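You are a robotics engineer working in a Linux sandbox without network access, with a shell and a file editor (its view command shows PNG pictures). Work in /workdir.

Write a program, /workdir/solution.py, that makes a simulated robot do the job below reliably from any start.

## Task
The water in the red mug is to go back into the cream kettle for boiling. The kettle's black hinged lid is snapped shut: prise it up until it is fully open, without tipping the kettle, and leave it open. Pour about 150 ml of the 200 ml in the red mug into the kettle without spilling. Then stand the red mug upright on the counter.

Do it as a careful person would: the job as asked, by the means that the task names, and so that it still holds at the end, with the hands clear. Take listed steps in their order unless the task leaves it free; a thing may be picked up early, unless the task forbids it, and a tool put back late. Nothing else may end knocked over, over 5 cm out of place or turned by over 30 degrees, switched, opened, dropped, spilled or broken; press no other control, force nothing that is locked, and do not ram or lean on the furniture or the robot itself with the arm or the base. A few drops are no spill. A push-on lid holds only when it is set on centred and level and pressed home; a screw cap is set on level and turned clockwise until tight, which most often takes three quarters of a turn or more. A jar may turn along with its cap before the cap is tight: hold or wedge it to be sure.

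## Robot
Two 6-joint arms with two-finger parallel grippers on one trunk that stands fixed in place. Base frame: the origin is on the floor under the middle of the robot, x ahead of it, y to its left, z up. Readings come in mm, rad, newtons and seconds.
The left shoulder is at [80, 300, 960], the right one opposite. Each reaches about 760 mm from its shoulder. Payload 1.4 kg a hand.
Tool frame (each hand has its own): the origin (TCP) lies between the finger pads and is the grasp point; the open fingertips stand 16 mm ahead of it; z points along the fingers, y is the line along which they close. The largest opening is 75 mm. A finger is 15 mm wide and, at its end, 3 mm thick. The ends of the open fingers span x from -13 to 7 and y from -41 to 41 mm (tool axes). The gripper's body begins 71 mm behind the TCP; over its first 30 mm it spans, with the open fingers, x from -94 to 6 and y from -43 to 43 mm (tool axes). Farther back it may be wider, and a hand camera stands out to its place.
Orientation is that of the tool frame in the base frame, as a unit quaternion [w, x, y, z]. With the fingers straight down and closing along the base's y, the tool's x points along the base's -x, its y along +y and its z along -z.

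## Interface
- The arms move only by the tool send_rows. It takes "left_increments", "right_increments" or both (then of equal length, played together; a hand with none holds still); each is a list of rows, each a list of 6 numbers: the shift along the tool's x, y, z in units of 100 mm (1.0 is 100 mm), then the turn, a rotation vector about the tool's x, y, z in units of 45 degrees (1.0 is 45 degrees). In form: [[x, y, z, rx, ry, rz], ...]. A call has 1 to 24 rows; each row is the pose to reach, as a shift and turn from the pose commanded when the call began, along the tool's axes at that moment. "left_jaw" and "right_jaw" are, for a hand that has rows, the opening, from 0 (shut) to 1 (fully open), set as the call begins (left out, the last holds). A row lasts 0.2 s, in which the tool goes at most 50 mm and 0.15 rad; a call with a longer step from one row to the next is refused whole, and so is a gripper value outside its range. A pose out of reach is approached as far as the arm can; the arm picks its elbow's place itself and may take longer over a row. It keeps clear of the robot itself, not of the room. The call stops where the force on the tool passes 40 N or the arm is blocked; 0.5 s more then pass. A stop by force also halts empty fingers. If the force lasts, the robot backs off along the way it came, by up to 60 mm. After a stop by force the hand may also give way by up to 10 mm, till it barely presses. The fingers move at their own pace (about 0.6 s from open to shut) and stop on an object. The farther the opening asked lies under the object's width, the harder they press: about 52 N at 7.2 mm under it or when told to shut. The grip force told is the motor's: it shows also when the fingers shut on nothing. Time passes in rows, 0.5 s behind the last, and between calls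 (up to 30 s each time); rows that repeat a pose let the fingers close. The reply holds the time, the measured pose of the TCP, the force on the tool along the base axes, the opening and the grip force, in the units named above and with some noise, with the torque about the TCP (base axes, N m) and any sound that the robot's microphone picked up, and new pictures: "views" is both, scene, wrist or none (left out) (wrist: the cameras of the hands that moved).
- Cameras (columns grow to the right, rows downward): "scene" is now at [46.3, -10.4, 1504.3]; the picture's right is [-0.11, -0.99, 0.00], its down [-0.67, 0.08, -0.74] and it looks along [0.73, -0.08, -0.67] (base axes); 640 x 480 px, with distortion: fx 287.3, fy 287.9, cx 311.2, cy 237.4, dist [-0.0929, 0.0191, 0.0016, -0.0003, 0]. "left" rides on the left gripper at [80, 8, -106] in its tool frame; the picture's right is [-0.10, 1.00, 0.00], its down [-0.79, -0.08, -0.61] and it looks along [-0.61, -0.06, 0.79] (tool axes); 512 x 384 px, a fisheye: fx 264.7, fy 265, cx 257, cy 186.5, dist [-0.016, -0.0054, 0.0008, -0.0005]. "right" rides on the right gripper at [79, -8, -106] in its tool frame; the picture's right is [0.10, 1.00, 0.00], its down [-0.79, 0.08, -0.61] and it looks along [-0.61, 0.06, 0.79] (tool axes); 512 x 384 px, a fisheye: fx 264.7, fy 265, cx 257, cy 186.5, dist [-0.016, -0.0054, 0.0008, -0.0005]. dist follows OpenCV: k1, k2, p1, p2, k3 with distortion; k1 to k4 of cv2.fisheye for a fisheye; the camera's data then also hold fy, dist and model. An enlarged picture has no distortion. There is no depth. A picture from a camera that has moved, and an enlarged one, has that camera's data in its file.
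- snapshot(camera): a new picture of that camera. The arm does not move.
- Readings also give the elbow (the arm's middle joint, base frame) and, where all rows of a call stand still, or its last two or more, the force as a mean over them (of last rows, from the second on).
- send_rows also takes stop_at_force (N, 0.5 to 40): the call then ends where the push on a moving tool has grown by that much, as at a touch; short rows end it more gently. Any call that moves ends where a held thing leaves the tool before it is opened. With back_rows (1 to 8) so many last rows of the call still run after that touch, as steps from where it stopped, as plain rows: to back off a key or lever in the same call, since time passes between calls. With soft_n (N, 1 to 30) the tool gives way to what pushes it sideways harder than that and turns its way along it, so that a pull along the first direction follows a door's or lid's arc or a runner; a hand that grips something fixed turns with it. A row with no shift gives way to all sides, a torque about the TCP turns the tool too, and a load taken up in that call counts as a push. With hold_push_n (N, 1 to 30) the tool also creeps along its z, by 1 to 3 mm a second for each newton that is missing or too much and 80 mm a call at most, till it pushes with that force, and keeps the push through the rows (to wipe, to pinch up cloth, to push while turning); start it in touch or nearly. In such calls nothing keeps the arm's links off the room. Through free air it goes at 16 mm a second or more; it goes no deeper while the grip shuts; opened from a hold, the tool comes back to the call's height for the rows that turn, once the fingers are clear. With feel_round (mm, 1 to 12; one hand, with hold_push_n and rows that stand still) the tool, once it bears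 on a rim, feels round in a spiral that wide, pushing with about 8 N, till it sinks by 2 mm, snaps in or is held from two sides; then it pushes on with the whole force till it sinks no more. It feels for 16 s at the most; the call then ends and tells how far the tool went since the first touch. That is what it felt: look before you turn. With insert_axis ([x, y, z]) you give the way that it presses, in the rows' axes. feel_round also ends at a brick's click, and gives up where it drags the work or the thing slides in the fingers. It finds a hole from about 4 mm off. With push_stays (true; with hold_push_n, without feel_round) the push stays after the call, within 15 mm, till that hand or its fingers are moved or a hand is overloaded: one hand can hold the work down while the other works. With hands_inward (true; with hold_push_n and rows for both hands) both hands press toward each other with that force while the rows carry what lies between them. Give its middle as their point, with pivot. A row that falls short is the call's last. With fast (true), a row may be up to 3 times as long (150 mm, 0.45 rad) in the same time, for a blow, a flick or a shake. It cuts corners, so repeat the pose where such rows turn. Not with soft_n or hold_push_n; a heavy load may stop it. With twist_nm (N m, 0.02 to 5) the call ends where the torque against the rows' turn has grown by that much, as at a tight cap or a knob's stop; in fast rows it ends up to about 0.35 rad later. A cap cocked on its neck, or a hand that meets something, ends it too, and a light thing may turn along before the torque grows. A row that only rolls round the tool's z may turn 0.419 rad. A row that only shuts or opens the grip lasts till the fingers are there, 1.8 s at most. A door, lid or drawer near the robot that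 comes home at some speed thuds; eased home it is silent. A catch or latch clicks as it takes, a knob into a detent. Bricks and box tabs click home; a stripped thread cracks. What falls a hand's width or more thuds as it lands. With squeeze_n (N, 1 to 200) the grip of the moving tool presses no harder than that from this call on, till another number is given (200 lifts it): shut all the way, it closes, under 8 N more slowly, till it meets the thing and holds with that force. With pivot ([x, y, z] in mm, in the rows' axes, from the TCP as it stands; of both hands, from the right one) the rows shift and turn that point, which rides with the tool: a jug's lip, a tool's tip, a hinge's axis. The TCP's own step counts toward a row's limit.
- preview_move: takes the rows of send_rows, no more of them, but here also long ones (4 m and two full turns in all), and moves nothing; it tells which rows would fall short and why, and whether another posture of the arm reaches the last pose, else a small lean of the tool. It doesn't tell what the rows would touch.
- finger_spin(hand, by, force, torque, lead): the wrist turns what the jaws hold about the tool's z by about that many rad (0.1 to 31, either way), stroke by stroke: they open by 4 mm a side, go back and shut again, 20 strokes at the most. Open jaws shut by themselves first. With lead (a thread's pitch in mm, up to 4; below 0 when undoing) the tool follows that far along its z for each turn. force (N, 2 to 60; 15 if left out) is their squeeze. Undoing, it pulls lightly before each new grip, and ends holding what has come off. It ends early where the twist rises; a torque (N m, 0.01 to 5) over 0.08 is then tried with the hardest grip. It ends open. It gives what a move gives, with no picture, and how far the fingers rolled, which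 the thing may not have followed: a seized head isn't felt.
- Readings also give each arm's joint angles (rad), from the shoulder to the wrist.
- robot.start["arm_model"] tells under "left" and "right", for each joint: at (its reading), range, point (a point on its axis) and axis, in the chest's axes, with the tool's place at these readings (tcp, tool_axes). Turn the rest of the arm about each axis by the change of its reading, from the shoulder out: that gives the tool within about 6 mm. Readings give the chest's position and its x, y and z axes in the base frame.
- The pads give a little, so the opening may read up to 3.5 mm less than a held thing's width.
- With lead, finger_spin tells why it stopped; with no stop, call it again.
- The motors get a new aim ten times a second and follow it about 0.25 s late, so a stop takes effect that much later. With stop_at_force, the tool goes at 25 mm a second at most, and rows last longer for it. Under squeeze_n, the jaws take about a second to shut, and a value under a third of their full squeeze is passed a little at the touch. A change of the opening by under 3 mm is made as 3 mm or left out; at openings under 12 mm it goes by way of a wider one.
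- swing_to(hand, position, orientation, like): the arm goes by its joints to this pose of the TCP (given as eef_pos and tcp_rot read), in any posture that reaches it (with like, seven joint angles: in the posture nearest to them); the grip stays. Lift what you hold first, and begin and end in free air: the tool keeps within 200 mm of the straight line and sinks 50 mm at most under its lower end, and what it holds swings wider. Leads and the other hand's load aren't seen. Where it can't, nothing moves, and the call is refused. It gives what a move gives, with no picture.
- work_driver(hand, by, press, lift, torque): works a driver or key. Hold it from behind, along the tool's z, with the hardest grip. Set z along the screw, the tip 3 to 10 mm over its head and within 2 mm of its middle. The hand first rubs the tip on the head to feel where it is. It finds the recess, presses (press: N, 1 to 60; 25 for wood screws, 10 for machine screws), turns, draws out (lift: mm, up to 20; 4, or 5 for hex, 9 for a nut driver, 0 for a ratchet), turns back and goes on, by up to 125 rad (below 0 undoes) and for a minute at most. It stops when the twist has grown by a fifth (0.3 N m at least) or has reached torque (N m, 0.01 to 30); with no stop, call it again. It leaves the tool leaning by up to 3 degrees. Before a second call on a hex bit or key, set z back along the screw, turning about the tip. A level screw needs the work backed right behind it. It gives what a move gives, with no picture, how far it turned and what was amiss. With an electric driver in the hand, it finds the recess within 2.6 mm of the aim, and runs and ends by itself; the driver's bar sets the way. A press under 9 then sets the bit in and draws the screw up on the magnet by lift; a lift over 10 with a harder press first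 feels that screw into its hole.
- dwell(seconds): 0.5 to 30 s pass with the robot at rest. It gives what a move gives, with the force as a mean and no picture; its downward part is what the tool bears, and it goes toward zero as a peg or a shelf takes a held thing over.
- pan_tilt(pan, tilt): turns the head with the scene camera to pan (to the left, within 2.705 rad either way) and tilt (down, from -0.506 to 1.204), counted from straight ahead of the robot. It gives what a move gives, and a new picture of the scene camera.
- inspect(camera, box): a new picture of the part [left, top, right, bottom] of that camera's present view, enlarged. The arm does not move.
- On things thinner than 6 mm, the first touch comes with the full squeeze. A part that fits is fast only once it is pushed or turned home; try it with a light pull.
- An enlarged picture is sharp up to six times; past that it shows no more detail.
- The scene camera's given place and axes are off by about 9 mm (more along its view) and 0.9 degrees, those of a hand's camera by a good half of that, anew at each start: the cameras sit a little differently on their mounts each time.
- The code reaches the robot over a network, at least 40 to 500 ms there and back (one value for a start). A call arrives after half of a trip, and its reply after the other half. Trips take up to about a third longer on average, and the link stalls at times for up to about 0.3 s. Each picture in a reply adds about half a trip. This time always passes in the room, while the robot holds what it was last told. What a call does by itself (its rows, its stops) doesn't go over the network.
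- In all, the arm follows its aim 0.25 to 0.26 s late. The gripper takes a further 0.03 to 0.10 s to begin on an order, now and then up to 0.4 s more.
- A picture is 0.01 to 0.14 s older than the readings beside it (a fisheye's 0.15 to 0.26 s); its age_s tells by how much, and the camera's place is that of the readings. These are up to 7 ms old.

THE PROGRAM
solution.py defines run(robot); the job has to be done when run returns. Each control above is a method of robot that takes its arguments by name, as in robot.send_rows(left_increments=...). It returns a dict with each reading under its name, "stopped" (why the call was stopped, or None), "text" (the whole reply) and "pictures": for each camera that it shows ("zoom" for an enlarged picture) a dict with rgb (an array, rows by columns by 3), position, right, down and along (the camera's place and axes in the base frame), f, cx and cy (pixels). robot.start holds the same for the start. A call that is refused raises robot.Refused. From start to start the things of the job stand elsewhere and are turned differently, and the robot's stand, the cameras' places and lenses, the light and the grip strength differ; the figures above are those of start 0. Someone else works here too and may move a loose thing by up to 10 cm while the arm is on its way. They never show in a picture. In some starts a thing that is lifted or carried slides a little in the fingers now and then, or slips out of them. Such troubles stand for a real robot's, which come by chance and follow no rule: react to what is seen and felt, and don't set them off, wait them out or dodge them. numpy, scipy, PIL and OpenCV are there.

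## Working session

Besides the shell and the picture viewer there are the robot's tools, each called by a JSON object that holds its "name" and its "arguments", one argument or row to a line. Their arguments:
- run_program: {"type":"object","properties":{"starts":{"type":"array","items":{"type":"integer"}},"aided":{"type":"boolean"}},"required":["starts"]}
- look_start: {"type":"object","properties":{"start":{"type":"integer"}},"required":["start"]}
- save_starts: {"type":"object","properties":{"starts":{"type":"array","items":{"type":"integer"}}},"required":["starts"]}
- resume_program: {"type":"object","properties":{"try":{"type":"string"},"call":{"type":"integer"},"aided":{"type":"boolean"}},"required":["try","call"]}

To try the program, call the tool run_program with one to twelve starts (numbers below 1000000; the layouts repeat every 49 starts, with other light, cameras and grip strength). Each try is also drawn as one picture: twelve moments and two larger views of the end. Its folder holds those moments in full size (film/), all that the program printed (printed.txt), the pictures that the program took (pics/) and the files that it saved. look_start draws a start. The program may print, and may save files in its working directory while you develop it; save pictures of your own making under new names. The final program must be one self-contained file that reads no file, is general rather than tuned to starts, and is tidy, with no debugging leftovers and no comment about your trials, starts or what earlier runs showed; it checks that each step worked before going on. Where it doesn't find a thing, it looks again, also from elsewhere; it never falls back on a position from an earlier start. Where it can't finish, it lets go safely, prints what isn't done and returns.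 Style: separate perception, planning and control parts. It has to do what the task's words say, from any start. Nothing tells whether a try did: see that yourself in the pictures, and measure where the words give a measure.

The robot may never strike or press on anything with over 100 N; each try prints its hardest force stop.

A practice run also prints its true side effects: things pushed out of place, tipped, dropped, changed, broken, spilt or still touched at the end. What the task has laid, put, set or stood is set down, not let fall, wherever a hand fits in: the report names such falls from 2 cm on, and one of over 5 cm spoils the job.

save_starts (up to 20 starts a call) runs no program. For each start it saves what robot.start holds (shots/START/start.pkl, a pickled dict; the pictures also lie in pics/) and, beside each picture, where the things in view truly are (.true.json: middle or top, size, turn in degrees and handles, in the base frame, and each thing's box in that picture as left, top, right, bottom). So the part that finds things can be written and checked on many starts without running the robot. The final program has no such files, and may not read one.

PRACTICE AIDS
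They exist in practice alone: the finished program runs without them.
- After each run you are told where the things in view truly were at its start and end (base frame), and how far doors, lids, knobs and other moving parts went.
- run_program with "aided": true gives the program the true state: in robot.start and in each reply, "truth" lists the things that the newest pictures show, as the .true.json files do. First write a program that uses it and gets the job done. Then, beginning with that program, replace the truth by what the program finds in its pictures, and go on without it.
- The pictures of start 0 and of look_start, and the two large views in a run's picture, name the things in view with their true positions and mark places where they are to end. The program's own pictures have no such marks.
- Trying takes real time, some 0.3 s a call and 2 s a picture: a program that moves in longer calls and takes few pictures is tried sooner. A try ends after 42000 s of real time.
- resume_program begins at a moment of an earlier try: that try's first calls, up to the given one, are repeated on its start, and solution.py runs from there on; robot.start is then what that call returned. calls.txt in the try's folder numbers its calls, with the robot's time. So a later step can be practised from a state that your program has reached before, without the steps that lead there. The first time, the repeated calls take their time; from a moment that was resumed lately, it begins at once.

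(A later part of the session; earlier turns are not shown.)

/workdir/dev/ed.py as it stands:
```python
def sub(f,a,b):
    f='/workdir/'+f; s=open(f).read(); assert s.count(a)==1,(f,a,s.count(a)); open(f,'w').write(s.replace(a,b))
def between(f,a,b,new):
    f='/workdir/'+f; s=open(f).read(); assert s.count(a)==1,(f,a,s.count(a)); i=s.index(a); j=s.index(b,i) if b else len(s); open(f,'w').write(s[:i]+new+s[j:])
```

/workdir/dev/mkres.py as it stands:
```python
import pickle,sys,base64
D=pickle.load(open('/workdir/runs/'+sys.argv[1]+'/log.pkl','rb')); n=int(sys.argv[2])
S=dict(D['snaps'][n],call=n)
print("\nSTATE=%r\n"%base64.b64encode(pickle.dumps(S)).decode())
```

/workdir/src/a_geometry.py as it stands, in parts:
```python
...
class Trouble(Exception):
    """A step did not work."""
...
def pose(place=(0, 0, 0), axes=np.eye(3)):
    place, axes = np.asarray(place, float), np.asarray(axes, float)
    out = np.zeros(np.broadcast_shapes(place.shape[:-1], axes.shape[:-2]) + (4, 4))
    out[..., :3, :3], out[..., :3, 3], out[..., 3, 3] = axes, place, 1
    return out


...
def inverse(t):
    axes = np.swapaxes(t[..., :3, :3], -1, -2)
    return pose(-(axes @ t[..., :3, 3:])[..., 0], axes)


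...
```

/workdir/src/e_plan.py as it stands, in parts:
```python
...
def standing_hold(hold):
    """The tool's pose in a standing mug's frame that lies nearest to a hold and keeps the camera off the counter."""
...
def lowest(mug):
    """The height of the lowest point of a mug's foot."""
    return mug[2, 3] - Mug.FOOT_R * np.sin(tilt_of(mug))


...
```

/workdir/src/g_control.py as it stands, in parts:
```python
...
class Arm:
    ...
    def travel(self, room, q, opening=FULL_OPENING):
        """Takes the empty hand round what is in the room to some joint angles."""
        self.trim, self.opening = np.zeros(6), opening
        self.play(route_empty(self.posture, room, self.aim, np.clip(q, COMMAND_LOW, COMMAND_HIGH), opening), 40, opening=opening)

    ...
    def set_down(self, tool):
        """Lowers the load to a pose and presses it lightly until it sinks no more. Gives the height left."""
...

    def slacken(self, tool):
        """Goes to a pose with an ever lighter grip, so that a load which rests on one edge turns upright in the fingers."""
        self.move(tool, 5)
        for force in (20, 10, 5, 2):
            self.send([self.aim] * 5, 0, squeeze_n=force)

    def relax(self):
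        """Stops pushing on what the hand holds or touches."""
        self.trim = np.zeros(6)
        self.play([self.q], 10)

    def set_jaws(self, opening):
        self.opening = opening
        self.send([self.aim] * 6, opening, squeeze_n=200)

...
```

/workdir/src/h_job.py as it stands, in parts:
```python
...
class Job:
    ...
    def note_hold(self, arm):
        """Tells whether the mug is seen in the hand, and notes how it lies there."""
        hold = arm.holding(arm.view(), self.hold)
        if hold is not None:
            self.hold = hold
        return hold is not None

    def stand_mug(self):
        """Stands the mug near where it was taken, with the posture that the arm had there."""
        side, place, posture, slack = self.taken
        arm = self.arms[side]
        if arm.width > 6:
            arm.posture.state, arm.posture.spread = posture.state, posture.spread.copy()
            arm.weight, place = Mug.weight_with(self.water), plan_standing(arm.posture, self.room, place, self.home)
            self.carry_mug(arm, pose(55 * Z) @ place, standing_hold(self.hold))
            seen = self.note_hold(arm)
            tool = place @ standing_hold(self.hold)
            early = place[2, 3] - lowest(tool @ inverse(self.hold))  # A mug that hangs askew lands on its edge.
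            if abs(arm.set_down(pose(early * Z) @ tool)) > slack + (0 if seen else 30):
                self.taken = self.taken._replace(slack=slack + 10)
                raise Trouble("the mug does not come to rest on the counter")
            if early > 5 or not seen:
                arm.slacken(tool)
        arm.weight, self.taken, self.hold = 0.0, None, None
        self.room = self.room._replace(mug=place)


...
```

```bash
cd /workdir && grep -h "RES\|hold \|set_down\|slacken\|stand_mug\|PRINT\|< survey\|Error" runs/046_start146/trace.txt | cut -c1-200 | head -24
```

```text
   hold [ 7.4 -0.  23.8  1.9 27.4  0.6] w 13.9 tilt 27.7 lag [ 1.6  2.2 -1.  -0.1 -0.3  0.8] true 33
219s #114 > stand_mug
   hold [ 7.2 -0.3 24.2  2.1 27.1  0.4] w 13.9 tilt 14.9 lag [ 1.7 -1.  -3.3 -0.5  0.2  0.1] true 21
223s #116 > set_down
236s #124 < set_down 3.0 [ 3.5 -3.1  3.  -2.  -3.2  0.1]  K[545. 176.] y-94.0 t0 lid 82.0 M[574.0, -93.0, 959.0] y167.0 t16
236s #124 > slacken
RES squeeze 20 23.2 14.1 lag [ 3.8 -3.1 26.  -2.1 -3.1  0.2] 82.0 M[574.0, -93.0, 959.0] y167.0 t16
RES squeeze 10 11.8 14.1 lag [ 3.9 -3.1 25.9 -2.1 -3.1  0.3] 82.0 M[574.0, -93.0, 959.0] y167.0 t16
RES squeeze 5 6.1 14.1 lag [ 3.8 -3.1 25.8 -2.1 -3.   0.2] 82.0 M[574.0, -93.0, 959.0] y167.0 t16
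RES squeeze 2 6.2 14.1 lag [ 3.8 -3.1 25.8 -2.1 -3.   0.2] 82.0 M[574.0, -93.0, 959.0] y167.0 t16
244s #129 < slacken w 14.1 [ 3.8 -3.1 25.8 -2.1 -3.   0.2]  K[545. 176.] y-94.0 t0 lid 82.0 M[574.0, -93.0, 959.0] y167.0 t16
244s #129 < stand_mug   K[545. 176.] y-94.0 t0 lid 82.0 M[574.0, -93.0, 959.0] y167.0 t16
260s #137 < survey K[561. 167.] -93 lid 82 M[ 598. -108.] 161 water 201  K[545. 176.] y-94.0 t0 lid 82.0 M[567.0, -89.0, 947.0] y160.0 t0
   hold [ 3.5 -1.2  1.1  0.  -2.3  0.6] w 12.3 tilt 1.5 lag [ 1.4  1.3 -0.4 -0.   0.  -0.2] true 1
   hold [ 3.5 -1.1  1.5  0.1  0.6  0.7] w 12.2 tilt 3.2 lag [-0.6  1.8 -1.3  0.1  0.3  0.3] true 5
   hold [ 3.3 -2.   1.7 -0.4  2.1  0.8] w 12.2 tilt 25.0 lag [ 1.2  0.7  0.7  0.1 -0.3  0.1] true 26
   hold [ 2.3 -1.9  1.9 -0.4  2.   0.8] w 12.2 tilt 37.6 lag [ 0.2  0.2  2.7 -0.3 -0.7 -0.1] true 39
   hold [ 3.9 -2.3  1.7 -0.5  2.2  1. ] w 12.2 tilt 0.4 lag [ 0.8  0.2  1.  -0.3 -0.4  0.4] true 2
351s #183 > stand_mug
   hold [ 2.5 -1.6  1.4 -0.4  2.3  1.1] w 12.2 tilt 0.5 lag [ 1.3 -0.3  2.8 -0.2 -0.6  0. ] true 2
358s #185 > set_down
366s #190 < set_down 0.1 [ 2.3 -3.1  0.1 -1.2 -1.2  0.3]  K[545. 176.] y-94.0 t0 lid 82.0 M[574.0, -93.0, 948.0] y160.0 t1
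366s #190 < stand_mug   K[545. 176.] y-94.0 t0 lid 82.0 M[574.0, -93.0, 948.0] y160.0 t1
378s #197 < survey K[561. 168.] -93 lid 82 M[ 605. -112.] 160 water 50  K[545. 176.] y-94.0 t0 lid 82.0 M[574.0, -93.0, 947.0] y160.0 t0
```

```bash
cd /workdir/dev && python3 - <<'E'
from ed import *
between('src/g_control.py','    def slacken(','    def relax(','')
sub('src/g_control.py',', opening, squeeze_n=200)',', opening)')
between('src/h_job.py','''            seen = self.note_hold(arm)
            tool = place''','''        arm.weight, self.taken, self.hold = 0.0''','''            slack += 0 if self.note_hold(arm) else 30
            tool = place @ standing_hold(self.hold)
            early = place[2, 3] - lowest(tool @ inverse(self.hold))  # A mug that hangs askew lands on its edge.
            if abs(arm.set_down(pose(early * Z) @ tool)) > slack:
                self.taken = self.taken._replace(slack=slack + 10)
                raise Trouble("the mug does not come to rest on the counter")
''')
E
cd /workdir; grep -v "standing\|lid_angle\|> sees\|> survey\|held" runs/045_start140/trace.txt | sed -n '/fake mug/,/something keeps/p' | cut -c1-170 | head -36; grep "flow\|read_water [0-9N]" runs/045_start140/trace.txt | cut -c1-170; echo; grep -h "< slide\|open_lid\|lid_angle [0-9]\{1,2\}.0 \[.*\]\|sees_moved [TF]" runs/045_start142/trace.txt | cut -c1-170 | head -16
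```

```text
PRINT fake mug [-74.9 -54.6   0. ]
74s #35 > slide mug
74s #35 > take mug
88s #37 < sees_moved False  K[507. 152.] y56.0 t0 lid 82.0 M[636.0, -200.0, 947.0] y14.0 t0
   look Mug 0.36 span 60 off [22.1 72.5 -8.8  5.2 -3.7  0.1]
   look Mug 0.0 span 60 off [ -0.2  82.3 -41.5   0.    0.    0. ]
93s #40 ! take Trouble('the mug is not where it was')  K[507. 152.] y56.0 t0 lid 82.0 M[636.0, -200.0, 947.0] y14.0 t0
93s #40 ! slide Trouble('the mug is not where it was')  K[507. 152.] y56.0 t0 lid 82.0 M[636.0, -200.0, 947.0] y14.0 t0
PRINT Trouble: the mug is not where it was.
107s #47 < survey K[506. 145.] 56 lid 82 M[ 621. -210.] 14 water 200  K[507. 152.] y56.0 t0 lid 82.0 M[636.0, -200.0, 947.0] y14.0 t0
107s #47 > slide mug
107s #47 > take mug
120s #49 < sees_moved False  K[507. 152.] y56.0 t0 lid 82.0 M[636.0, -200.0, 947.0] y14.0 t0
   look Mug 0.67 span 60 off [19.3  0.9  3.9 -2.  -0.7  0.1]
   look Mug 0.89 span 17 off [-0.4 -4.1 -1.5  1.2  6.8  3.1]
   look Mug 0.66 span 13 off [-1.   0.4 -0.7 -0.2 -0.9  0. ]
144s #65 ! take Trouble('something keeps the right hand from the mug')  K[507. 152.] y56.0 t0 lid 82.0 M[641.0, -205.0, 949.0] y20.0 t6
   flow est tilt 72.9 lag [-0.8 -0.1 -6.3  1.   0.8 -0.2]  K[507. 152.] y56.0 t0 lid 82.0 M[475.0, 87.0, 1139.0] y178.0 t72
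361s #174 < read_water 61.305  K[507. 152.] y56.0 t0 lid 82.0 M[313.0, 135.0, 1021.0] y102.0 t4

9s #7 > open_lid
22s #9 < sees_moved True  K[569. 166.] y2.0 t0 lid -0.0 M[649.0, -170.0, 947.0] y116.0 t0
22s #9 ! open_lid Trouble('the kettle seems to have been moved')  K[569. 166.] y2.0 t0 lid -0.0 M[649.0, -170.0, 947.0] y116.0 t0
37s #16 > open_lid
   lid_angle 12.0 [ -3.   4.  16.   2. -13.] 0.49  K[578. 166.] y2.0 t0 lid 12.2 M[649.0, -170.0, 947.0] y116.0 t0
83s #36 < sees_moved False  K[578. 166.] y2.0 t0 lid 12.2 M[649.0, -170.0, 947.0] y116.0 t0
89s #38 < open_lid left askew 0 face 1 steep 55  K[578. 166.] y2.0 t0 lid 82.0 M[649.0, -170.0, 947.0] y116.0 t0
   lid_angle 70.0 [71. 73. 41. 30.] 0.7  K[578. 166.] y2.0 t0 lid 82.0 M[649.0, -170.0, 947.0] y116.0 t0
98s #43 > open_lid
   lid_angle 0.0 [  0. -14. -17. -14. -18.] 0.35  K[578. 166.] y2.0 t0 lid 81.9 M[649.0, -170.0, 947.0] y116.0 t0
156s #65 ! open_lid Trouble('the lid stays shut')  K[578. 166.] y2.0 t0 lid 81.9 M[649.0, -170.0, 947.0] y116.0 t0
   lid_angle 82.0 [54. 41. 42. 43.] 0.93  K[578. 166.] y2.0 t0 lid 81.9 M[649.0, -170.0, 947.0] y116.0 t0
   lid_angle 82.0 [76. 70. 40. 29.] 0.72  K[578. 166.] y2.0 t0 lid 81.9 M[649.0, -170.0, 947.0] y116.0 t0
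183s #75 < sees_moved False  K[578. 166.] y2.0 t0 lid 81.9 M[649.0, -170.0, 947.0] y116.0 t0
219s #100 < slide right goal [ 535. -147.] 137 open 26 pitch 33 left [ 2.4 -1.1  0.1 -0.1 -0.8 -0.3]  K[578. 166.] y2.0 t0 lid 81.9 M[542.0, -132.0, 948.0] y129.0 t4
   lid_angle 82.0 [75. 71. 39. 29.] 0.71  K[578. 166.] y2.0 t0 lid 81.9 M[547.0, -134.0, 947.0] y126.0 t0
```

```bash
cd /workdir; wc -l src/*.py; cat dev/mk.sh; grep -n "def lid_angle" -A45 src/d_percept.py; grep -n "lid_angle" src/*.py
```

```text
  164 src/a_geometry.py
  158 src/b_models.py
  198 src/c_things.py
  311 src/d_percept.py
  425 src/e_plan.py
  262 src/g_control.py
  367 src/h_job.py
 1885 total
#!/bin/bash
# mk.sh script [RUN CALL]
cd /workdir
cat src/[a-h]_*.py dev/x_dbg.py > solution.py
if [ -n "$2" ]; then python3 dev/mkres.py $2 $3 >> solution.py; fi
for f in ${1//,/ }; do cat dev/$f >> solution.py; done
python3 -m py_compile solution.py && echo built
232:def lid_angle(view, kettle, spread, angles):
233-    """Of some angles of the lid, the one at which the kettle's outline agrees best with the picture."""
234-    return max(angles, key=lambda angle: fit(view, Kettle(angle), kettle, spread).support())
235-
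236-
237-def lid_rises(view, kettle):
238-    """Whether the kettle shows in a hand's view with its lid ajar, and not clearly better with the lid shut."""
239-    shut, *ajar = [fit(view, Kettle(lid * DEG), kettle, spread_of(8, 0.06, 0.08)).support() for lid in (0, 7, 12, 18, 24)]
240-    return max(ajar) > max(shut - 12, 0)
241-
242-
243-def find_held(view, mug, pads):
244-    """Fits a held mug near a pose; if it is not there, also where it would be had it swung and slid between the pads."""
245-    swing = 0.15 * np.r_[np.cross(mug[:3, 1], carry(mug, Mug.MIDDLE) - pads), mug[:3, 1]]
246-    model, spread = Mug(), spread_of(2, 0.03, 0.03) + np.outer(swing, swing)
247-    sightings = [fit(view, model, mug, spread, (4, 2.5, 2, 1.5))]
248-    if sightings[0].score < 0.75:
249-        guesses = [pose(-slide * mug[:3, 2]) @ turn_about(pads, -droop * DEG * mug[:3, 1]) @ mug
250-                   for slide in range(0, 41, 5) for droop in range(-12, 33, 4)]
251-        image = model.feature(view.rgb)
252-        scores = [edge_agreement(view, image, model, guess, np.zeros((1, 3)), 4.0)[0] for guess in guesses]
253-        sightings += [fit(view, model, guesses[k], spread, (4, 2.5, 2, 1.5)) for k in np.argsort(scores)[-3:]]
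254-    return max(sightings, key=lambda sighting: sighting.support() - 0.2 * gap(sighting.pose, mug)[0])
255-
256-
257-def water_volume(view, mug):
258-    """The ml in the mug, from where the water's bluish tint ends on its far wall; None if that does not show."""
259-    eye, up = carry(inverse(mug), view.eye), mug[2, :3]
260-    wall = Mug.BORE * heading(bearing(eye) + np.pi + np.linspace(-1.1, 1.1, 41))
261-    heights = np.arange(Mug.FLOOR, Mug.HEIGHT - 6, 0.25)
262-    points = wall + (heights[:, None] - wall @ up / up[2])[..., None] * Z
263-    share = (Mug.HEIGHT - points[..., 2]) / (eye[2] - points[..., 2])
264-    seen = (norm((points + share[..., None] * (eye - points))[..., :2]) < Mug.BORE - 1.5)[:-12]
265-    rgb = view.rgb.astype(np.float32)
266-    tint = view.sample((rgb[..., 1] + rgb[..., 2] - 2 * rgb[..., 0]) / (rgb.sum(-1) + 30), carry(mug, points))
267-    drop = np.clip(tint[:-12] - tint[12:], -0.12, 0.12)
268-    scores = np.convolve((drop * seen).sum(1) / (seen.sum(1) + 5), np.ones(3) / 3, "same")
269-    if scores.max() < 0.03:
270-        return None
271-    return Mug.ML_PER_MM * (heights[scores.argmax()] - Mug.EMPTY_LINE)
272-
273-
274-class Posture:
275-    """An arm's kinematics, with what its camera has shown of how the true pose differs from the read one.
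276-
277-    A Kalman filter holds an offset for each joint, and a shift and turn of the tool that drift as it moves.
src/d_percept.py:232:def lid_angle(view, kettle, spread, angles):
src/g_control.py:235:                    lid = lid_angle(view, sighting.pose, spread_of(5, 0.01, 0.03), lid - np.array([0, 12, 24, 40]) * DEG)
```

```bash
cd /workdir; cat src/a_geometry.py src/b_models.py src/c_things.py
```

```text
"""Open the kettle's lid, pour 150 ml from the red mug into it and stand the mug on the counter.

Lengths are in mm and angles in rad. A pose is a 4 x 4 matrix in the robot's base frame.
The parts of the file are: geometry, models, perception, planning, control and the job.
"""
from contextlib import suppress
from copy import copy, deepcopy
from functools import partial
from typing import NamedTuple

import cv2
import numpy as np
from scipy.spatial.transform import Rotation


class Trouble(Exception):
    """A step did not work."""


# ======================================================================================
# Geometry
# ======================================================================================

X, Y, Z = np.eye(3)
DEG = np.pi / 180


def norm(v):
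    return np.linalg.norm(v, axis=-1)


def unit(v):
    v = np.asarray(v, float)
    return v / (norm(v)[..., None] + 1e-12)


def wrap(angle):
    return (angle + np.pi) % (2 * np.pi) - np.pi


def heading(angle):
    """The level unit vector at an angle from the x axis."""
    angle = np.asarray(angle, float)
    return np.stack([np.cos(angle), np.sin(angle), np.zeros_like(angle)], -1)


def bearing(v):
    return np.arctan2(v[..., 1], v[..., 0])


def rotation(vector):
    vector = np.array(vector, float)
    return Rotation.from_rotvec(vector.reshape(-1, 3)).as_matrix().reshape(vector.shape + (3,))


def rotation_vector(matrix):
    matrix = np.array(matrix[..., :3, :3], float)
    return Rotation.from_matrix(matrix.reshape(-1, 3, 3)).as_rotvec().reshape(matrix.shape[:-1])


def pose(place=(0, 0, 0), axes=np.eye(3)):
    place, axes = np.asarray(place, float), np.asarray(axes, float)
    out = np.zeros(np.broadcast_shapes(place.shape[:-1], axes.shape[:-2]) + (4, 4))
    out[..., :3, :3], out[..., :3, 3], out[..., 3, 3] = axes, place, 1
    return out


def upright(place, yaw):
    return pose(place, rotation(np.multiply.outer(yaw, Z)))


def tool_pose(place, along, across):
    """The pose of a tool whose fingers point `along` and close `across`."""
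    z = unit(along)
    x = unit(np.cross(across, z))
    return pose(place, np.stack([x, np.cross(z, x), np.broadcast_to(z, x.shape)], -1))


def turn_about(point, vector):
    axes = rotation(vector)
    return pose(point - (axes @ np.asarray(point, float)[..., None])[..., 0], axes)


def inverse(t):
    axes = np.swapaxes(t[..., :3, :3], -1, -2)
    return pose(-(axes @ t[..., :3, 3:])[..., 0], axes)


def carry(t, points):
    """Points given in the frame t, in the frame that t is given in."""
    points = np.asarray(points, float)
    if points.ndim == 1:
        return t[..., :3, :3] @ points + t[..., :3, 3]
    if t.ndim == 2:
        return points @ t[:3, :3].T + t[:3, 3]
    return points @ np.swapaxes(t[..., :3, :3], -1, -2) + t[..., None, :3, 3]


def place_of(t):
    return t[..., :3, 3]


def yaw_of(t):
    return bearing(t[..., :3, 0])


def tilt_of(t):
    return np.arccos(np.clip(t[..., 2, 2], -1, 1))


def gap(a, b):
    """How far apart two poses are: distance and angle."""
    trace = (a[..., :3, :3] * b[..., :3, :3]).sum((-1, -2))
    return norm(place_of(a) - place_of(b)), np.arccos(np.clip((trace - 1) / 2, -1, 1))


def blend(a, b, shares):
    """Poses on the straight way from a to b."""
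    shares = np.asarray(shares, float)[..., None]
    turn = rotation_vector(b[:3, :3] @ a[:3, :3].T)
    return pose(place_of(a) + shares * (place_of(b) - place_of(a)), rotation(shares * turn) @ a[:3, :3])


def straight_path(poses, step=10.0):
    """Poses close together on straight ways from each of some poses to the next, without the first."""
    shifts, turns = gap(poses[:-1], poses[1:])
    counts = (np.maximum(shifts, 250 * turns) / step).astype(int) + 1
    return np.concatenate([blend(a, b, np.arange(1, n + 1) / n) for a, b, n in zip(poses[:-1], poses[1:], counts)])


def resample(line, step):
    """Evenly spaced points on a polyline."""
    line = np.asarray(line, float)
    run = np.r_[0, np.cumsum(norm(np.diff(line, axis=0)))]
    at = np.linspace(0, run[-1], max(2, int(round(run[-1] / step)) + 1))
    return np.stack([np.interp(at, run, line[:, k]) for k in range(line.shape[1])], -1)


def segment_distance(points, a, b):
    a, run = np.asarray(a, float), np.asarray(b, float) - a
    share = np.clip(((points - a) * run).sum(-1) / ((run * run).sum(-1) + 1e-9), 0, 1)
    return norm(points - a - share[..., None] * run)


def polyline_distance(points, line):
    return np.min([segment_distance(points, a, b) for a, b in zip(line[:-1], line[1:])], axis=0)


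def corner_distance(*excess):
    """Signed distance to a solid, from how far a point lies outside each of its square faces."""
    excess = np.stack(np.broadcast_arrays(*excess), -1)
    return norm(np.maximum(excess, 0)) + np.minimum(excess.max(-1), 0)


def box_distance(points, low, high):
    low, high = np.asarray(low, float), np.asarray(high, float)
    excess = np.abs(points - (low + high) / 2) - (high - low) / 2
    return corner_distance(excess[..., 0], excess[..., 1], excess[..., 2])


def cone_distance(points, height, foot_radius, top_radius):
    z = points[..., 2]
    radius = foot_radius + (top_radius - foot_radius) * np.clip(z / height, 0, 1)
    return corner_distance(norm(points[..., :2]) - radius, np.abs(z - height / 2) - height / 2)


# ======================================================================================
# Models: the arm, the gripper and the things of the job
# ======================================================================================

COUNTER = 900.0
STATED_FILL, PORTION, PORTION_TOLERANCE = 200.0, 150.0, 15.0  # ml
SIDE = {"left": 1.0, "right": -1.0}
UPPER_ARM, FOREARM, FOREARM_SET, WRIST_LINK = 264.0, 245.0, 60.0, 74.0
TCP_FROM_WRIST = np.array([44.0, 0.0, 166.3])
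# Joints, with the same signs for both arms: yaw, shoulder, elbow, wrist pitch, wrist side, roll.
JOINT_LOW = np.array([-2.5, -1.536, 0.035, -1.536, -1.536, -2.059])
JOINT_HIGH = np.array([2.5, 2.059, 3.054, 1.536, 1.536, 2.059])
FULL_OPENING = 75.0
PADS = np.array([-8.0, 0.0, -18.0])  # the point of the tool frame about which a pinched handle swings
COMMAND_LOW, COMMAND_HIGH = np.maximum(JOINT_LOW + 0.01, [-9, -9, 22 * DEG, -9, -9, -9]), JOINT_HIGH - 0.01
STIFFNESS = np.array([80.0, 80.0, 80.0, 10.0, 10.0, 10.0]) * 1000  # N mm / rad


def arm_root(side):
    return np.array([60.0, 300.0 * SIDE[side], 960.0])


def forward(side, q):
    """The tool's pose and the places of shoulder, elbow, wrist pitch joint and wrist."""
    q = np.asarray(q, float)
    out, across = heading(q[..., 0]), heading(q[..., 0] + np.pi / 2)

    def pitched(angle):
        return np.sin(angle)[..., None] * out + np.cos(angle)[..., None] * Z

    fore, link = q[..., 1] + q[..., 2], q[..., 1] + q[..., 2] + q[..., 3]
    shoulder = arm_root(side) + 20 * out
    elbow = shoulder + UPPER_ARM * pitched(q[..., 1])
    knuckle = elbow + FOREARM * pitched(fore) + FOREARM_SET * pitched(fore - np.pi / 2)
    wrist = knuckle + WRIST_LINK * pitched(link)
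    x = pitched(link + np.pi / 2)
    z = np.cos(q[..., 4:5]) * pitched(link) + np.sin(q[..., 4:5]) * across
    y = np.cross(z, x)
    c, s = np.cos(q[..., 5:6]), np.sin(q[..., 5:6])
    axes = np.stack([c * x + s * y, c * y - s * x, z], -1)
    return pose(wrist + axes @ TCP_FROM_WRIST, axes), np.stack([shoulder, elbow, knuckle, wrist], -2)


def solve_joints(side, tool, least_bend=0.0):
    """The joint angles for tool poses, and how much reach the arm has to spare there."""
    axes = tool[..., :3, :3]
    wrist = place_of(tool) - axes @ TCP_FROM_WRIST - arm_root(side)
    yaw = bearing(wrist)
    out, across, z = heading(yaw), heading(yaw + np.pi / 2), axes[..., 2]
    sideways = np.arcsin(np.clip((z * across).sum(-1), -1, 1))
    link = wrap(np.arctan2((z * out).sum(-1), z[..., 2]) - np.pi / 2) + np.pi / 2
    far = norm(wrist[..., :2]) - 20 - WRIST_LINK * np.sin(link)
    high = wrist[..., 2] - WRIST_LINK * np.cos(link)
    fore, span = np.hypot(FOREARM, FOREARM_SET), np.hypot(far, high)
    bend = np.arccos(np.clip((span ** 2 - UPPER_ARM ** 2 - fore ** 2) / (2 * UPPER_ARM * fore), -1, np.cos(least_bend)))
    shoulder = np.arctan2(far, high) - np.arctan2(fore * np.sin(bend), UPPER_ARM + fore * np.cos(bend))
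    elbow = bend + np.arctan2(FOREARM_SET, FOREARM)
    x = np.cos(link)[..., None] * out - np.sin(link)[..., None] * Z
    roll = np.arctan2((axes[..., 0] * np.cross(z, x)).sum(-1), (axes[..., 0] * x).sum(-1))
    q = np.stack([yaw, shoulder, elbow, link - shoulder - elbow, sideways, roll], -1)
    return q, UPPER_ARM + fore - span


def sag(side, q, weight, middle):
    """How far the soft joints give way under a weight at a point of the tool frame."""
    nudged = forward(side, q[..., None, :] + 1e-4 * np.r_[np.zeros((1, 6)), np.eye(6)])[0]
    heights = carry(nudged, middle)[..., 2]
    return np.asarray(weight)[..., None] * (heights[..., :1] - heights[..., 1:]) / 1e-4 / STIFFNESS


def gripper_distance(points, opening):
    """Rough distance from points in the tool frame to the fingers and the gripper's body."""
    x, y, z = points[..., 0], np.abs(points[..., 1]) - opening / 2, points[..., 2]
    thickness = np.interp(z, [-63, -40, -10, 16], [30, 24, 9, 3])
    finger = corner_distance(np.maximum(x - 7, (z - 24 - x) * 0.72), np.maximum(-y, y - thickness),
                             np.maximum(z - 16, -75 - z))
    reach = max(45.0, opening / 2 + 31)
    body = box_distance(points, (-96, -reach, -100), (8, reach, -60))
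    return np.minimum(finger, body)


class Outline:
    """Collects the edges of a model as an eye sees them: points, and normals toward the bright side."""

    def __init__(self, eye):
        self.eye, self.parts = eye, []

    def add(self, points, normals, kind):
        self.parts.append((points, normals, np.full(len(points), kind)))

    def curve(self, points, toward, kind, radius=0.0):
        normals = unit(np.cross(np.gradient(points, axis=0), points - self.eye))
        normals *= np.sign((normals * toward).sum(-1))[:, None]
        self.add(points + radius * normals, normals, kind)

    def tube(self, line, radius, kind, wide=None):
        """Both flanks of a tube; with `wide`, of a strap that has that radius along y."""
        normals = unit(np.cross(np.gradient(line, axis=0), line - self.eye))
        radii = np.array([radius, wide or radius, radius])
        offset = normals * radii ** 2 / norm(normals * radii)[:, None]
        self.add(line + offset, normals, kind)
        self.add(line - offset, -normals, kind)

    def flanks(self, heights, radii, kind, sign=1):
        """The two sides of a cone round the z axis."""
        slope = (radii[-1] - radii[0]) / (heights[-1] - heights[0])
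        at_eye = radii[0] + slope * (self.eye[2] - heights[0])
        if abs(at_eye) < 0.98 * norm(self.eye[:2]):
            spread = np.arccos(at_eye / norm(self.eye[:2]))
            for out in heading(bearing(self.eye) + np.array([spread, -spread])):
                points = np.outer(radii, out) + np.outer(heights, Z)
                self.add(points, sign * np.tile(unit(out - slope * Z), (len(points), 1)), kind)

    def spheroid(self, middle, radius, half_height, count, kind):
        radii = np.array([radius, radius, half_height])
        eye = (self.eye - middle) / radii
        axis, share = unit(eye), 1 / norm(eye)
        first = unit(np.cross(axis, Z + 1e-3 * X))
        around = heading(np.linspace(0, 2 * np.pi, count, endpoint=False))
        on_ball = share * axis + np.sqrt(1 - share ** 2) * (around[:, :1] * first + around[:, 1:2] * np.cross(axis, first))
        self.add(middle + on_ball * radii, unit(on_ball / radii), kind)

    def hull(self, cloud, kind):
        """The silhouette of a convex solid that is given by points on its surface."""
        middle = cloud.mean(0)
        local = (cloud - self.eye) @ tool_pose(middle, middle - self.eye, np.cross(middle - self.eye, Z + 0.01))[:3, :3]
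        corners = cloud[cv2.convexHull(np.float32(1000 * local[:, :2] / local[:, 2:]), returnPoints=False)[:, 0]]
        points = resample(np.r_[corners, corners[:1]], 6)
        self.curve(points, points - middle, kind)

    def keep(self, test):
        """Keeps of the part added last the points that pass a test."""
        chosen = test(self.parts[-1][0])
        self.parts[-1] = tuple(column[chosen] for column in self.parts[-1])

    def ring(self, radius, height, angles, kind, toward, tube=0.0):
        out = heading(angles)
        self.curve(radius * out + height * Z, toward[0] * out + toward[1] * Z, kind, tube)

    def arc_facing_eye(self, half, count, turned=0.0):
        return bearing(self.eye) + turned + np.linspace(-half, half, count)

    def result(self):
        return [np.concatenate(column) for column in zip(*self.parts)]


def hidden(eye, points, distance, depth, skin):
    """Which points a solid hides, within `depth` in front of them."""
    steps = np.arange(3.0, depth, 4.0)
    rays = points[:, None] + unit(eye - points)[:, None] * steps[:, None]
    return distance(rays).min(-1) < skin


def strip_y(line, step):
    """A polyline of (x, z) in a thing's plane of symmetry, as evenly spaced points."""
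    return np.insert(resample(line, step), 1, 0, axis=1)


def brightness(rgb):
    return np.log(rgb.astype(np.float32).mean(-1) + 25)


def redness(rgb):
    rgb = rgb.astype(np.float32)
    return (rgb[..., 0] - np.maximum(rgb[..., 1], rgb[..., 2])) / (rgb.sum(-1) + 30)


class Lid:
    """The kettle's lid at an angle, in the kettle's frame."""
    HINGE = np.array([58.0, 0.0, 199.0])
    FULLY_OPEN = 82 * DEG
    RADIUS, BRIM_Z, RISE, CUT = 58.7, 198.7, 8.8, -43.0
    PLUG_R, PLUG_Z = 52.0, 191.5
    KNOB = np.array([-14.5, 0.0, 221.5])
    KNOB_R, KNOB_HALF, NECK_R = 11.7, 5.7, 4.9
    CONTRAST = {"dark": 0.35}
    feature = staticmethod(brightness)

    def __init__(self, angle):
        self.angle, self.pose = angle, turn_about(self.HINGE, angle * Y)
        self.undo = inverse(self.pose)

    def disc_distance(self, points):
        points = carry(self.undo, points)
        radius = norm(points[..., :2])
        top = 209 - 6 * np.minimum(radius / 56, 1) ** 2
        return corner_distance(np.maximum(radius - 56, self.CUT - points[..., 0]),
                               np.maximum(points[..., 2] - top, 193 - points[..., 2]))

    def knob_distance(self, points):
        return segment_distance(carry(self.undo, points), self.KNOB - 10 * Z, self.KNOB - 3 * Z) - 12

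    def outline(self, eye):
        lines = Outline(carry(self.undo, eye))
        rings = [(self.PLUG_R, self.PLUG_Z), (self.RADIUS, self.BRIM_Z - 2)]
        rings += [(self.RADIUS * np.cos(a), self.BRIM_Z + self.RISE * np.sin(a)) for a in np.linspace(0, 1.4, 8)]
        cloud = np.concatenate([r * heading(np.arange(0, 360, 6) * DEG) + z * Z for r, z in rings])
        lines.hull(np.maximum(cloud, (self.CUT, -np.inf, 0)), "dark")
        disc = len(lines.result()[0])
        lines.spheroid(self.KNOB, self.KNOB_R, self.KNOB_HALF, 28, "dark")
        lines.keep(lambda p: norm((p - self.KNOB)[:, :2]) + 3 * (p[:, 2] - self.KNOB[2] + self.KNOB_HALF) > 12)
        lines.tube(np.linspace(self.KNOB - 13 * Z, self.KNOB - 8 * Z, 3), self.NECK_R, "dark")
        points, normals, kinds = lines.result()
        over_spout = (points[:, 0] < self.CUT + 1) & (self.angle < 5 * DEG)
        points, normals = carry(self.pose, points), normals @ self.pose[:3, :3].T
        # Black on black shows no edge: drop what has the knob or the disc before or behind it.
        behind = points - 130 * unit(eye - points)
        seen = np.r_[~hidden(eye, behind[:disc], self.knob_distance, 260, 1.0),
                     ~hidden(eye, behind[disc:], self.disc_distance, 260, 1.5)]
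        seen &= ~hidden(eye, points, Kettle.body_distance, 220, -1.0) & (Kettle.body_distance(points) > 0.5) & ~over_spout
        return points[seen], normals[seen], kinds[seen]


class Kettle:
    """Its frame lies on the counter under the middle of its mouth, with x toward the handle.

    With no angle given for the lid, the outline is that of the parts which do not depend on it.
    """
    HEIGHT, FOOT_RADIUS, RIM_RADIUS, BAND = 196.0, 79.3, 59.6, 16.2
    RING_R, RING_Z = 58.6, 195.8
    BASE_R, BASE_Z = 78.3, 1.9
    MOUTH_R, MOUTH_Z = 56.0, 195.5
    SPOUT = np.array([(-48.0, 29.0), (-58.0, 19.0), (-68.0, 9.5), (-73.0, 3.0)])
    HANDLE = np.array([(62, 176.7), (80, 178.6), (95.6, 179.7), (107.1, 176.5), (116.5, 168.5), (121.8, 156.3),
                       (124.1, 115), (126.5, 75), (124.7, 60), (116, 48.3), (103.6, 42.1), (79, 36.1)])
    HANDLE_RADIUS = 11.1
    SWITCH = np.array([(32, -71, 22), (50, -110, 24)], float)
    MIDDLE = np.array([0.0, 0.0, 150.0])
    CONTRAST = {"dark": 0.35, "faint": 0.1}
    feature = staticmethod(brightness)

    def __init__(self, lid=None):
        self.lid = lid

    @classmethod
    def body_distance(cls, points):
        return cone_distance(points, cls.HEIGHT, cls.FOOT_RADIUS + 1, cls.RIM_RADIUS)

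    @classmethod
    def handle_distance(cls, points):
        return polyline_distance(points, np.insert(cls.HANDLE[[0, 2, 4, 5, 7, 9, 11]], 1, 0, axis=1)) - cls.HANDLE_RADIUS

    def distance(self, points):
        lid = Lid(self.lid)
        return np.minimum.reduce([self.body_distance(points), self.handle_distance(points),
                                  lid.disc_distance(points), lid.knob_distance(points),
                                  segment_distance(points, (-50, 0, 180), (-68, 0, 184)) - 13,
                                  segment_distance(points, *self.SWITCH) - 14])

    def outline(self, eye):
        lines = Outline(eye)
        heights = np.linspace(25, 175, 16)
        lines.flanks(heights, np.interp(heights, [self.BAND, self.HEIGHT], [self.FOOT_RADIUS, self.RIM_RADIUS]), "faint", -1)
        near = lines.arc_facing_eye(65 * DEG, 22)
        lines.ring(self.FOOT_RADIUS, self.BAND, near, "dark", (0, 1))
        lines.ring(self.BASE_R, self.BASE_Z, near, "dark", (0, -1))
        lines.tube(strip_y(self.HANDLE, 7)[1:-1], self.HANDLE_RADIUS, "dark")
        if self.lid is not None and self.lid < 5 * DEG:
            half = np.arccos(self.RING_R / max(norm(eye[:2]), 70))
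            lines.ring(self.RING_R, self.RING_Z, lines.arc_facing_eye(half, 28), "dark", (0, -1))
            lines.keep(lambda p: (p[:, 0] > Lid.CUT + 3) & (p[:, 0] < 55))
        if self.lid is not None and eye[2] > self.HEIGHT + 20:
            side = np.r_[self.MOUTH_R * heading(np.arange(24, 140, 8) * DEG)[:, :2], self.SPOUT]
            mouth = resample(np.r_[side, side[::-1] * (1, -1)], 5)
            lines.curve(np.insert(mouth, 2, self.MOUTH_Z, axis=1), np.insert(mouth, 2, 0, axis=1), "dark")
            lines.keep(lambda p: (p[:, 0] < Lid.CUT - 2) | (self.lid > 60 * DEG))
        points, normals, kinds = lines.result()
        seen = ~hidden(eye, points, self.body_distance, 220, -2.5) & ~hidden(eye, points, self.handle_distance, 220, -3.5)
        if self.lid is None:
            return points[seen], normals[seen], kinds[seen]
        lid = Lid(self.lid)
        seen &= ~hidden(eye, points, lid.disc_distance, 220, 1.0 if self.lid > 5 * DEG else -2.0)
        return [np.r_[own[seen], more] for own, more in zip((points, normals, kinds), lid.outline(eye))]


class Mug:
    """Its frame lies in the middle of its foot, with x toward the handle."""
    HEIGHT, RADIUS, BORE, FLOOR = 95.0, 39.5, 35.5, 7.5
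    LOW_RADIUS = 38.2
    ML_PER_MM, EMPTY_LINE = 3.66, 3.5  # the scale of the line that water draws on its wall
    WEIGHT, WEIGHT_PER_ML = 3.0, 0.00981  # N
    FOOT_R, FOOT_Z, FOOT_TUBE = 33.0, 5.0, 5.0
    LIP_R, LIP_Z = 38.1, 95.0
    FAR_R, FAR_Z = 39.5, 95.2
    HANDLE = np.array([(43.4, 78.3), (51, 81), (58, 80.4), (64.3, 75.8), (69.5, 69), (72.3, 61), (72, 52.5),
                       (69.3, 44.2), (65, 36.6), (60, 29.3), (53.6, 22.6), (45.8, 18.4)])
    HANDLE_RADIUS, HANDLE_WIDE = 4.2, 7.2
    MIDDLE, CENTRE = np.array([0.0, 0.0, 60.0]), np.array([0.0, 0.0, 45.0])  # of its outline, and of its weight
    CONTRAST = {"dark": 0.07, "faint": 0.03}

    @staticmethod
    def feature(rgb):
        return -redness(rgb)

    @classmethod
    def weight_with(cls, water):
        return cls.WEIGHT + cls.WEIGHT_PER_ML * water

    def body_distance(self, points):
        return cone_distance(points, self.HEIGHT, self.RADIUS, self.RADIUS)

    def handle_distance(self, points):
        return polyline_distance(points, np.insert(self.HANDLE[[0, 2, 4, 6, 9, 11]], 1, 0, axis=1)) - self.HANDLE_WIDE

    def distance(self, points):
        return np.minimum(self.body_distance(points), segment_distance(points, (55, 0, 35), (58, 0, 68)) - 18)

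    def outline(self, eye):
        lines = Outline(eye)
        heights = np.linspace(12, 88, 16)
        lines.flanks(heights, np.interp(heights, [12, 88], [self.LOW_RADIUS, self.RADIUS]), "dark")
        if norm(eye[:2]) > 1.3 * self.RADIUS:
            half = 0.9 * np.arccos(self.RADIUS / norm(eye[:2]))
            near, far = lines.arc_facing_eye(half, 24), lines.arc_facing_eye(np.pi - 1.2 * half, 26, np.pi)
            if eye[2] > 5:
                lines.ring(self.FOOT_R, self.FOOT_Z, near, "dark", (0, -1), self.FOOT_TUBE)
            else:
                lines.ring(self.FOOT_R, self.FOOT_Z, far, "dark", (0, -1), self.FOOT_TUBE)
            lines.ring(self.LIP_R, self.LIP_Z, near, "dark", (0, 1))
        else:
            far = lines.arc_facing_eye(np.pi, 48)
        if eye[2] > self.HEIGHT:
            lines.ring(self.FAR_R, self.FAR_Z, far, "faint", (1, 0))
        body = len(lines.result()[0])
        lines.tube(strip_y(self.HANDLE, 4)[1:-1], self.HANDLE_RADIUS, "dark", self.HANDLE_WIDE)
        points, normals, kinds = lines.result()
        # The handle is paler than the body, so in front of it its edges face the other way.
        behind = points - 130 * unit(eye - points)
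        normals[body:][hidden(eye, behind[body:], self.body_distance, 130, -1.0)] *= -1
        seen = np.r_[~hidden(eye, behind[:body], self.handle_distance, 260, 0.5),
                     ~hidden(eye, points[body:], self.body_distance, 130, 1.0)]
        return points[seen], normals[seen], kinds[seen]


class Fingers:
    """The edges of the open fingers as the hand's own camera sees them, in the tool frame."""
    SLANT = np.array([(-4.0, 15), (-11.5, 7), (-18.5, -2), (-24.6, -11), (-30.3, -19), (-34.6, -27)])  # x, z
    BACK = np.array([(4.2, 16), (5.5, 4), (6.5, -9), (10.0, -21), (14.0, -33), (17.8, -45)])  # thickness, z
    TIP = 18.9
    MIDDLE = np.zeros(3)
    CONTRAST = {"dark": 0.15}
    feature = staticmethod(brightness)

    def __init__(self, opening):
        self.opening = opening

    def outline(self, eye):
        lines, half = Outline(eye), self.opening / 2
        thickness, z = resample(self.BACK, 4).T
        for sign in (1, -1):
            lines.curve(np.insert(resample(self.SLANT, 4), 1, sign * half, axis=1), -sign * Y, "dark")
            lines.curve(np.c_[np.interp(z, [-55, 18], [11, 4.5]), sign * (half + thickness), z], sign * Y, "dark")
            lines.curve(np.array([(4, sign * (half + y), self.TIP) for y in (0.9, 1.4, 1.9)]), Z, "dark")
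        return lines.result()
```

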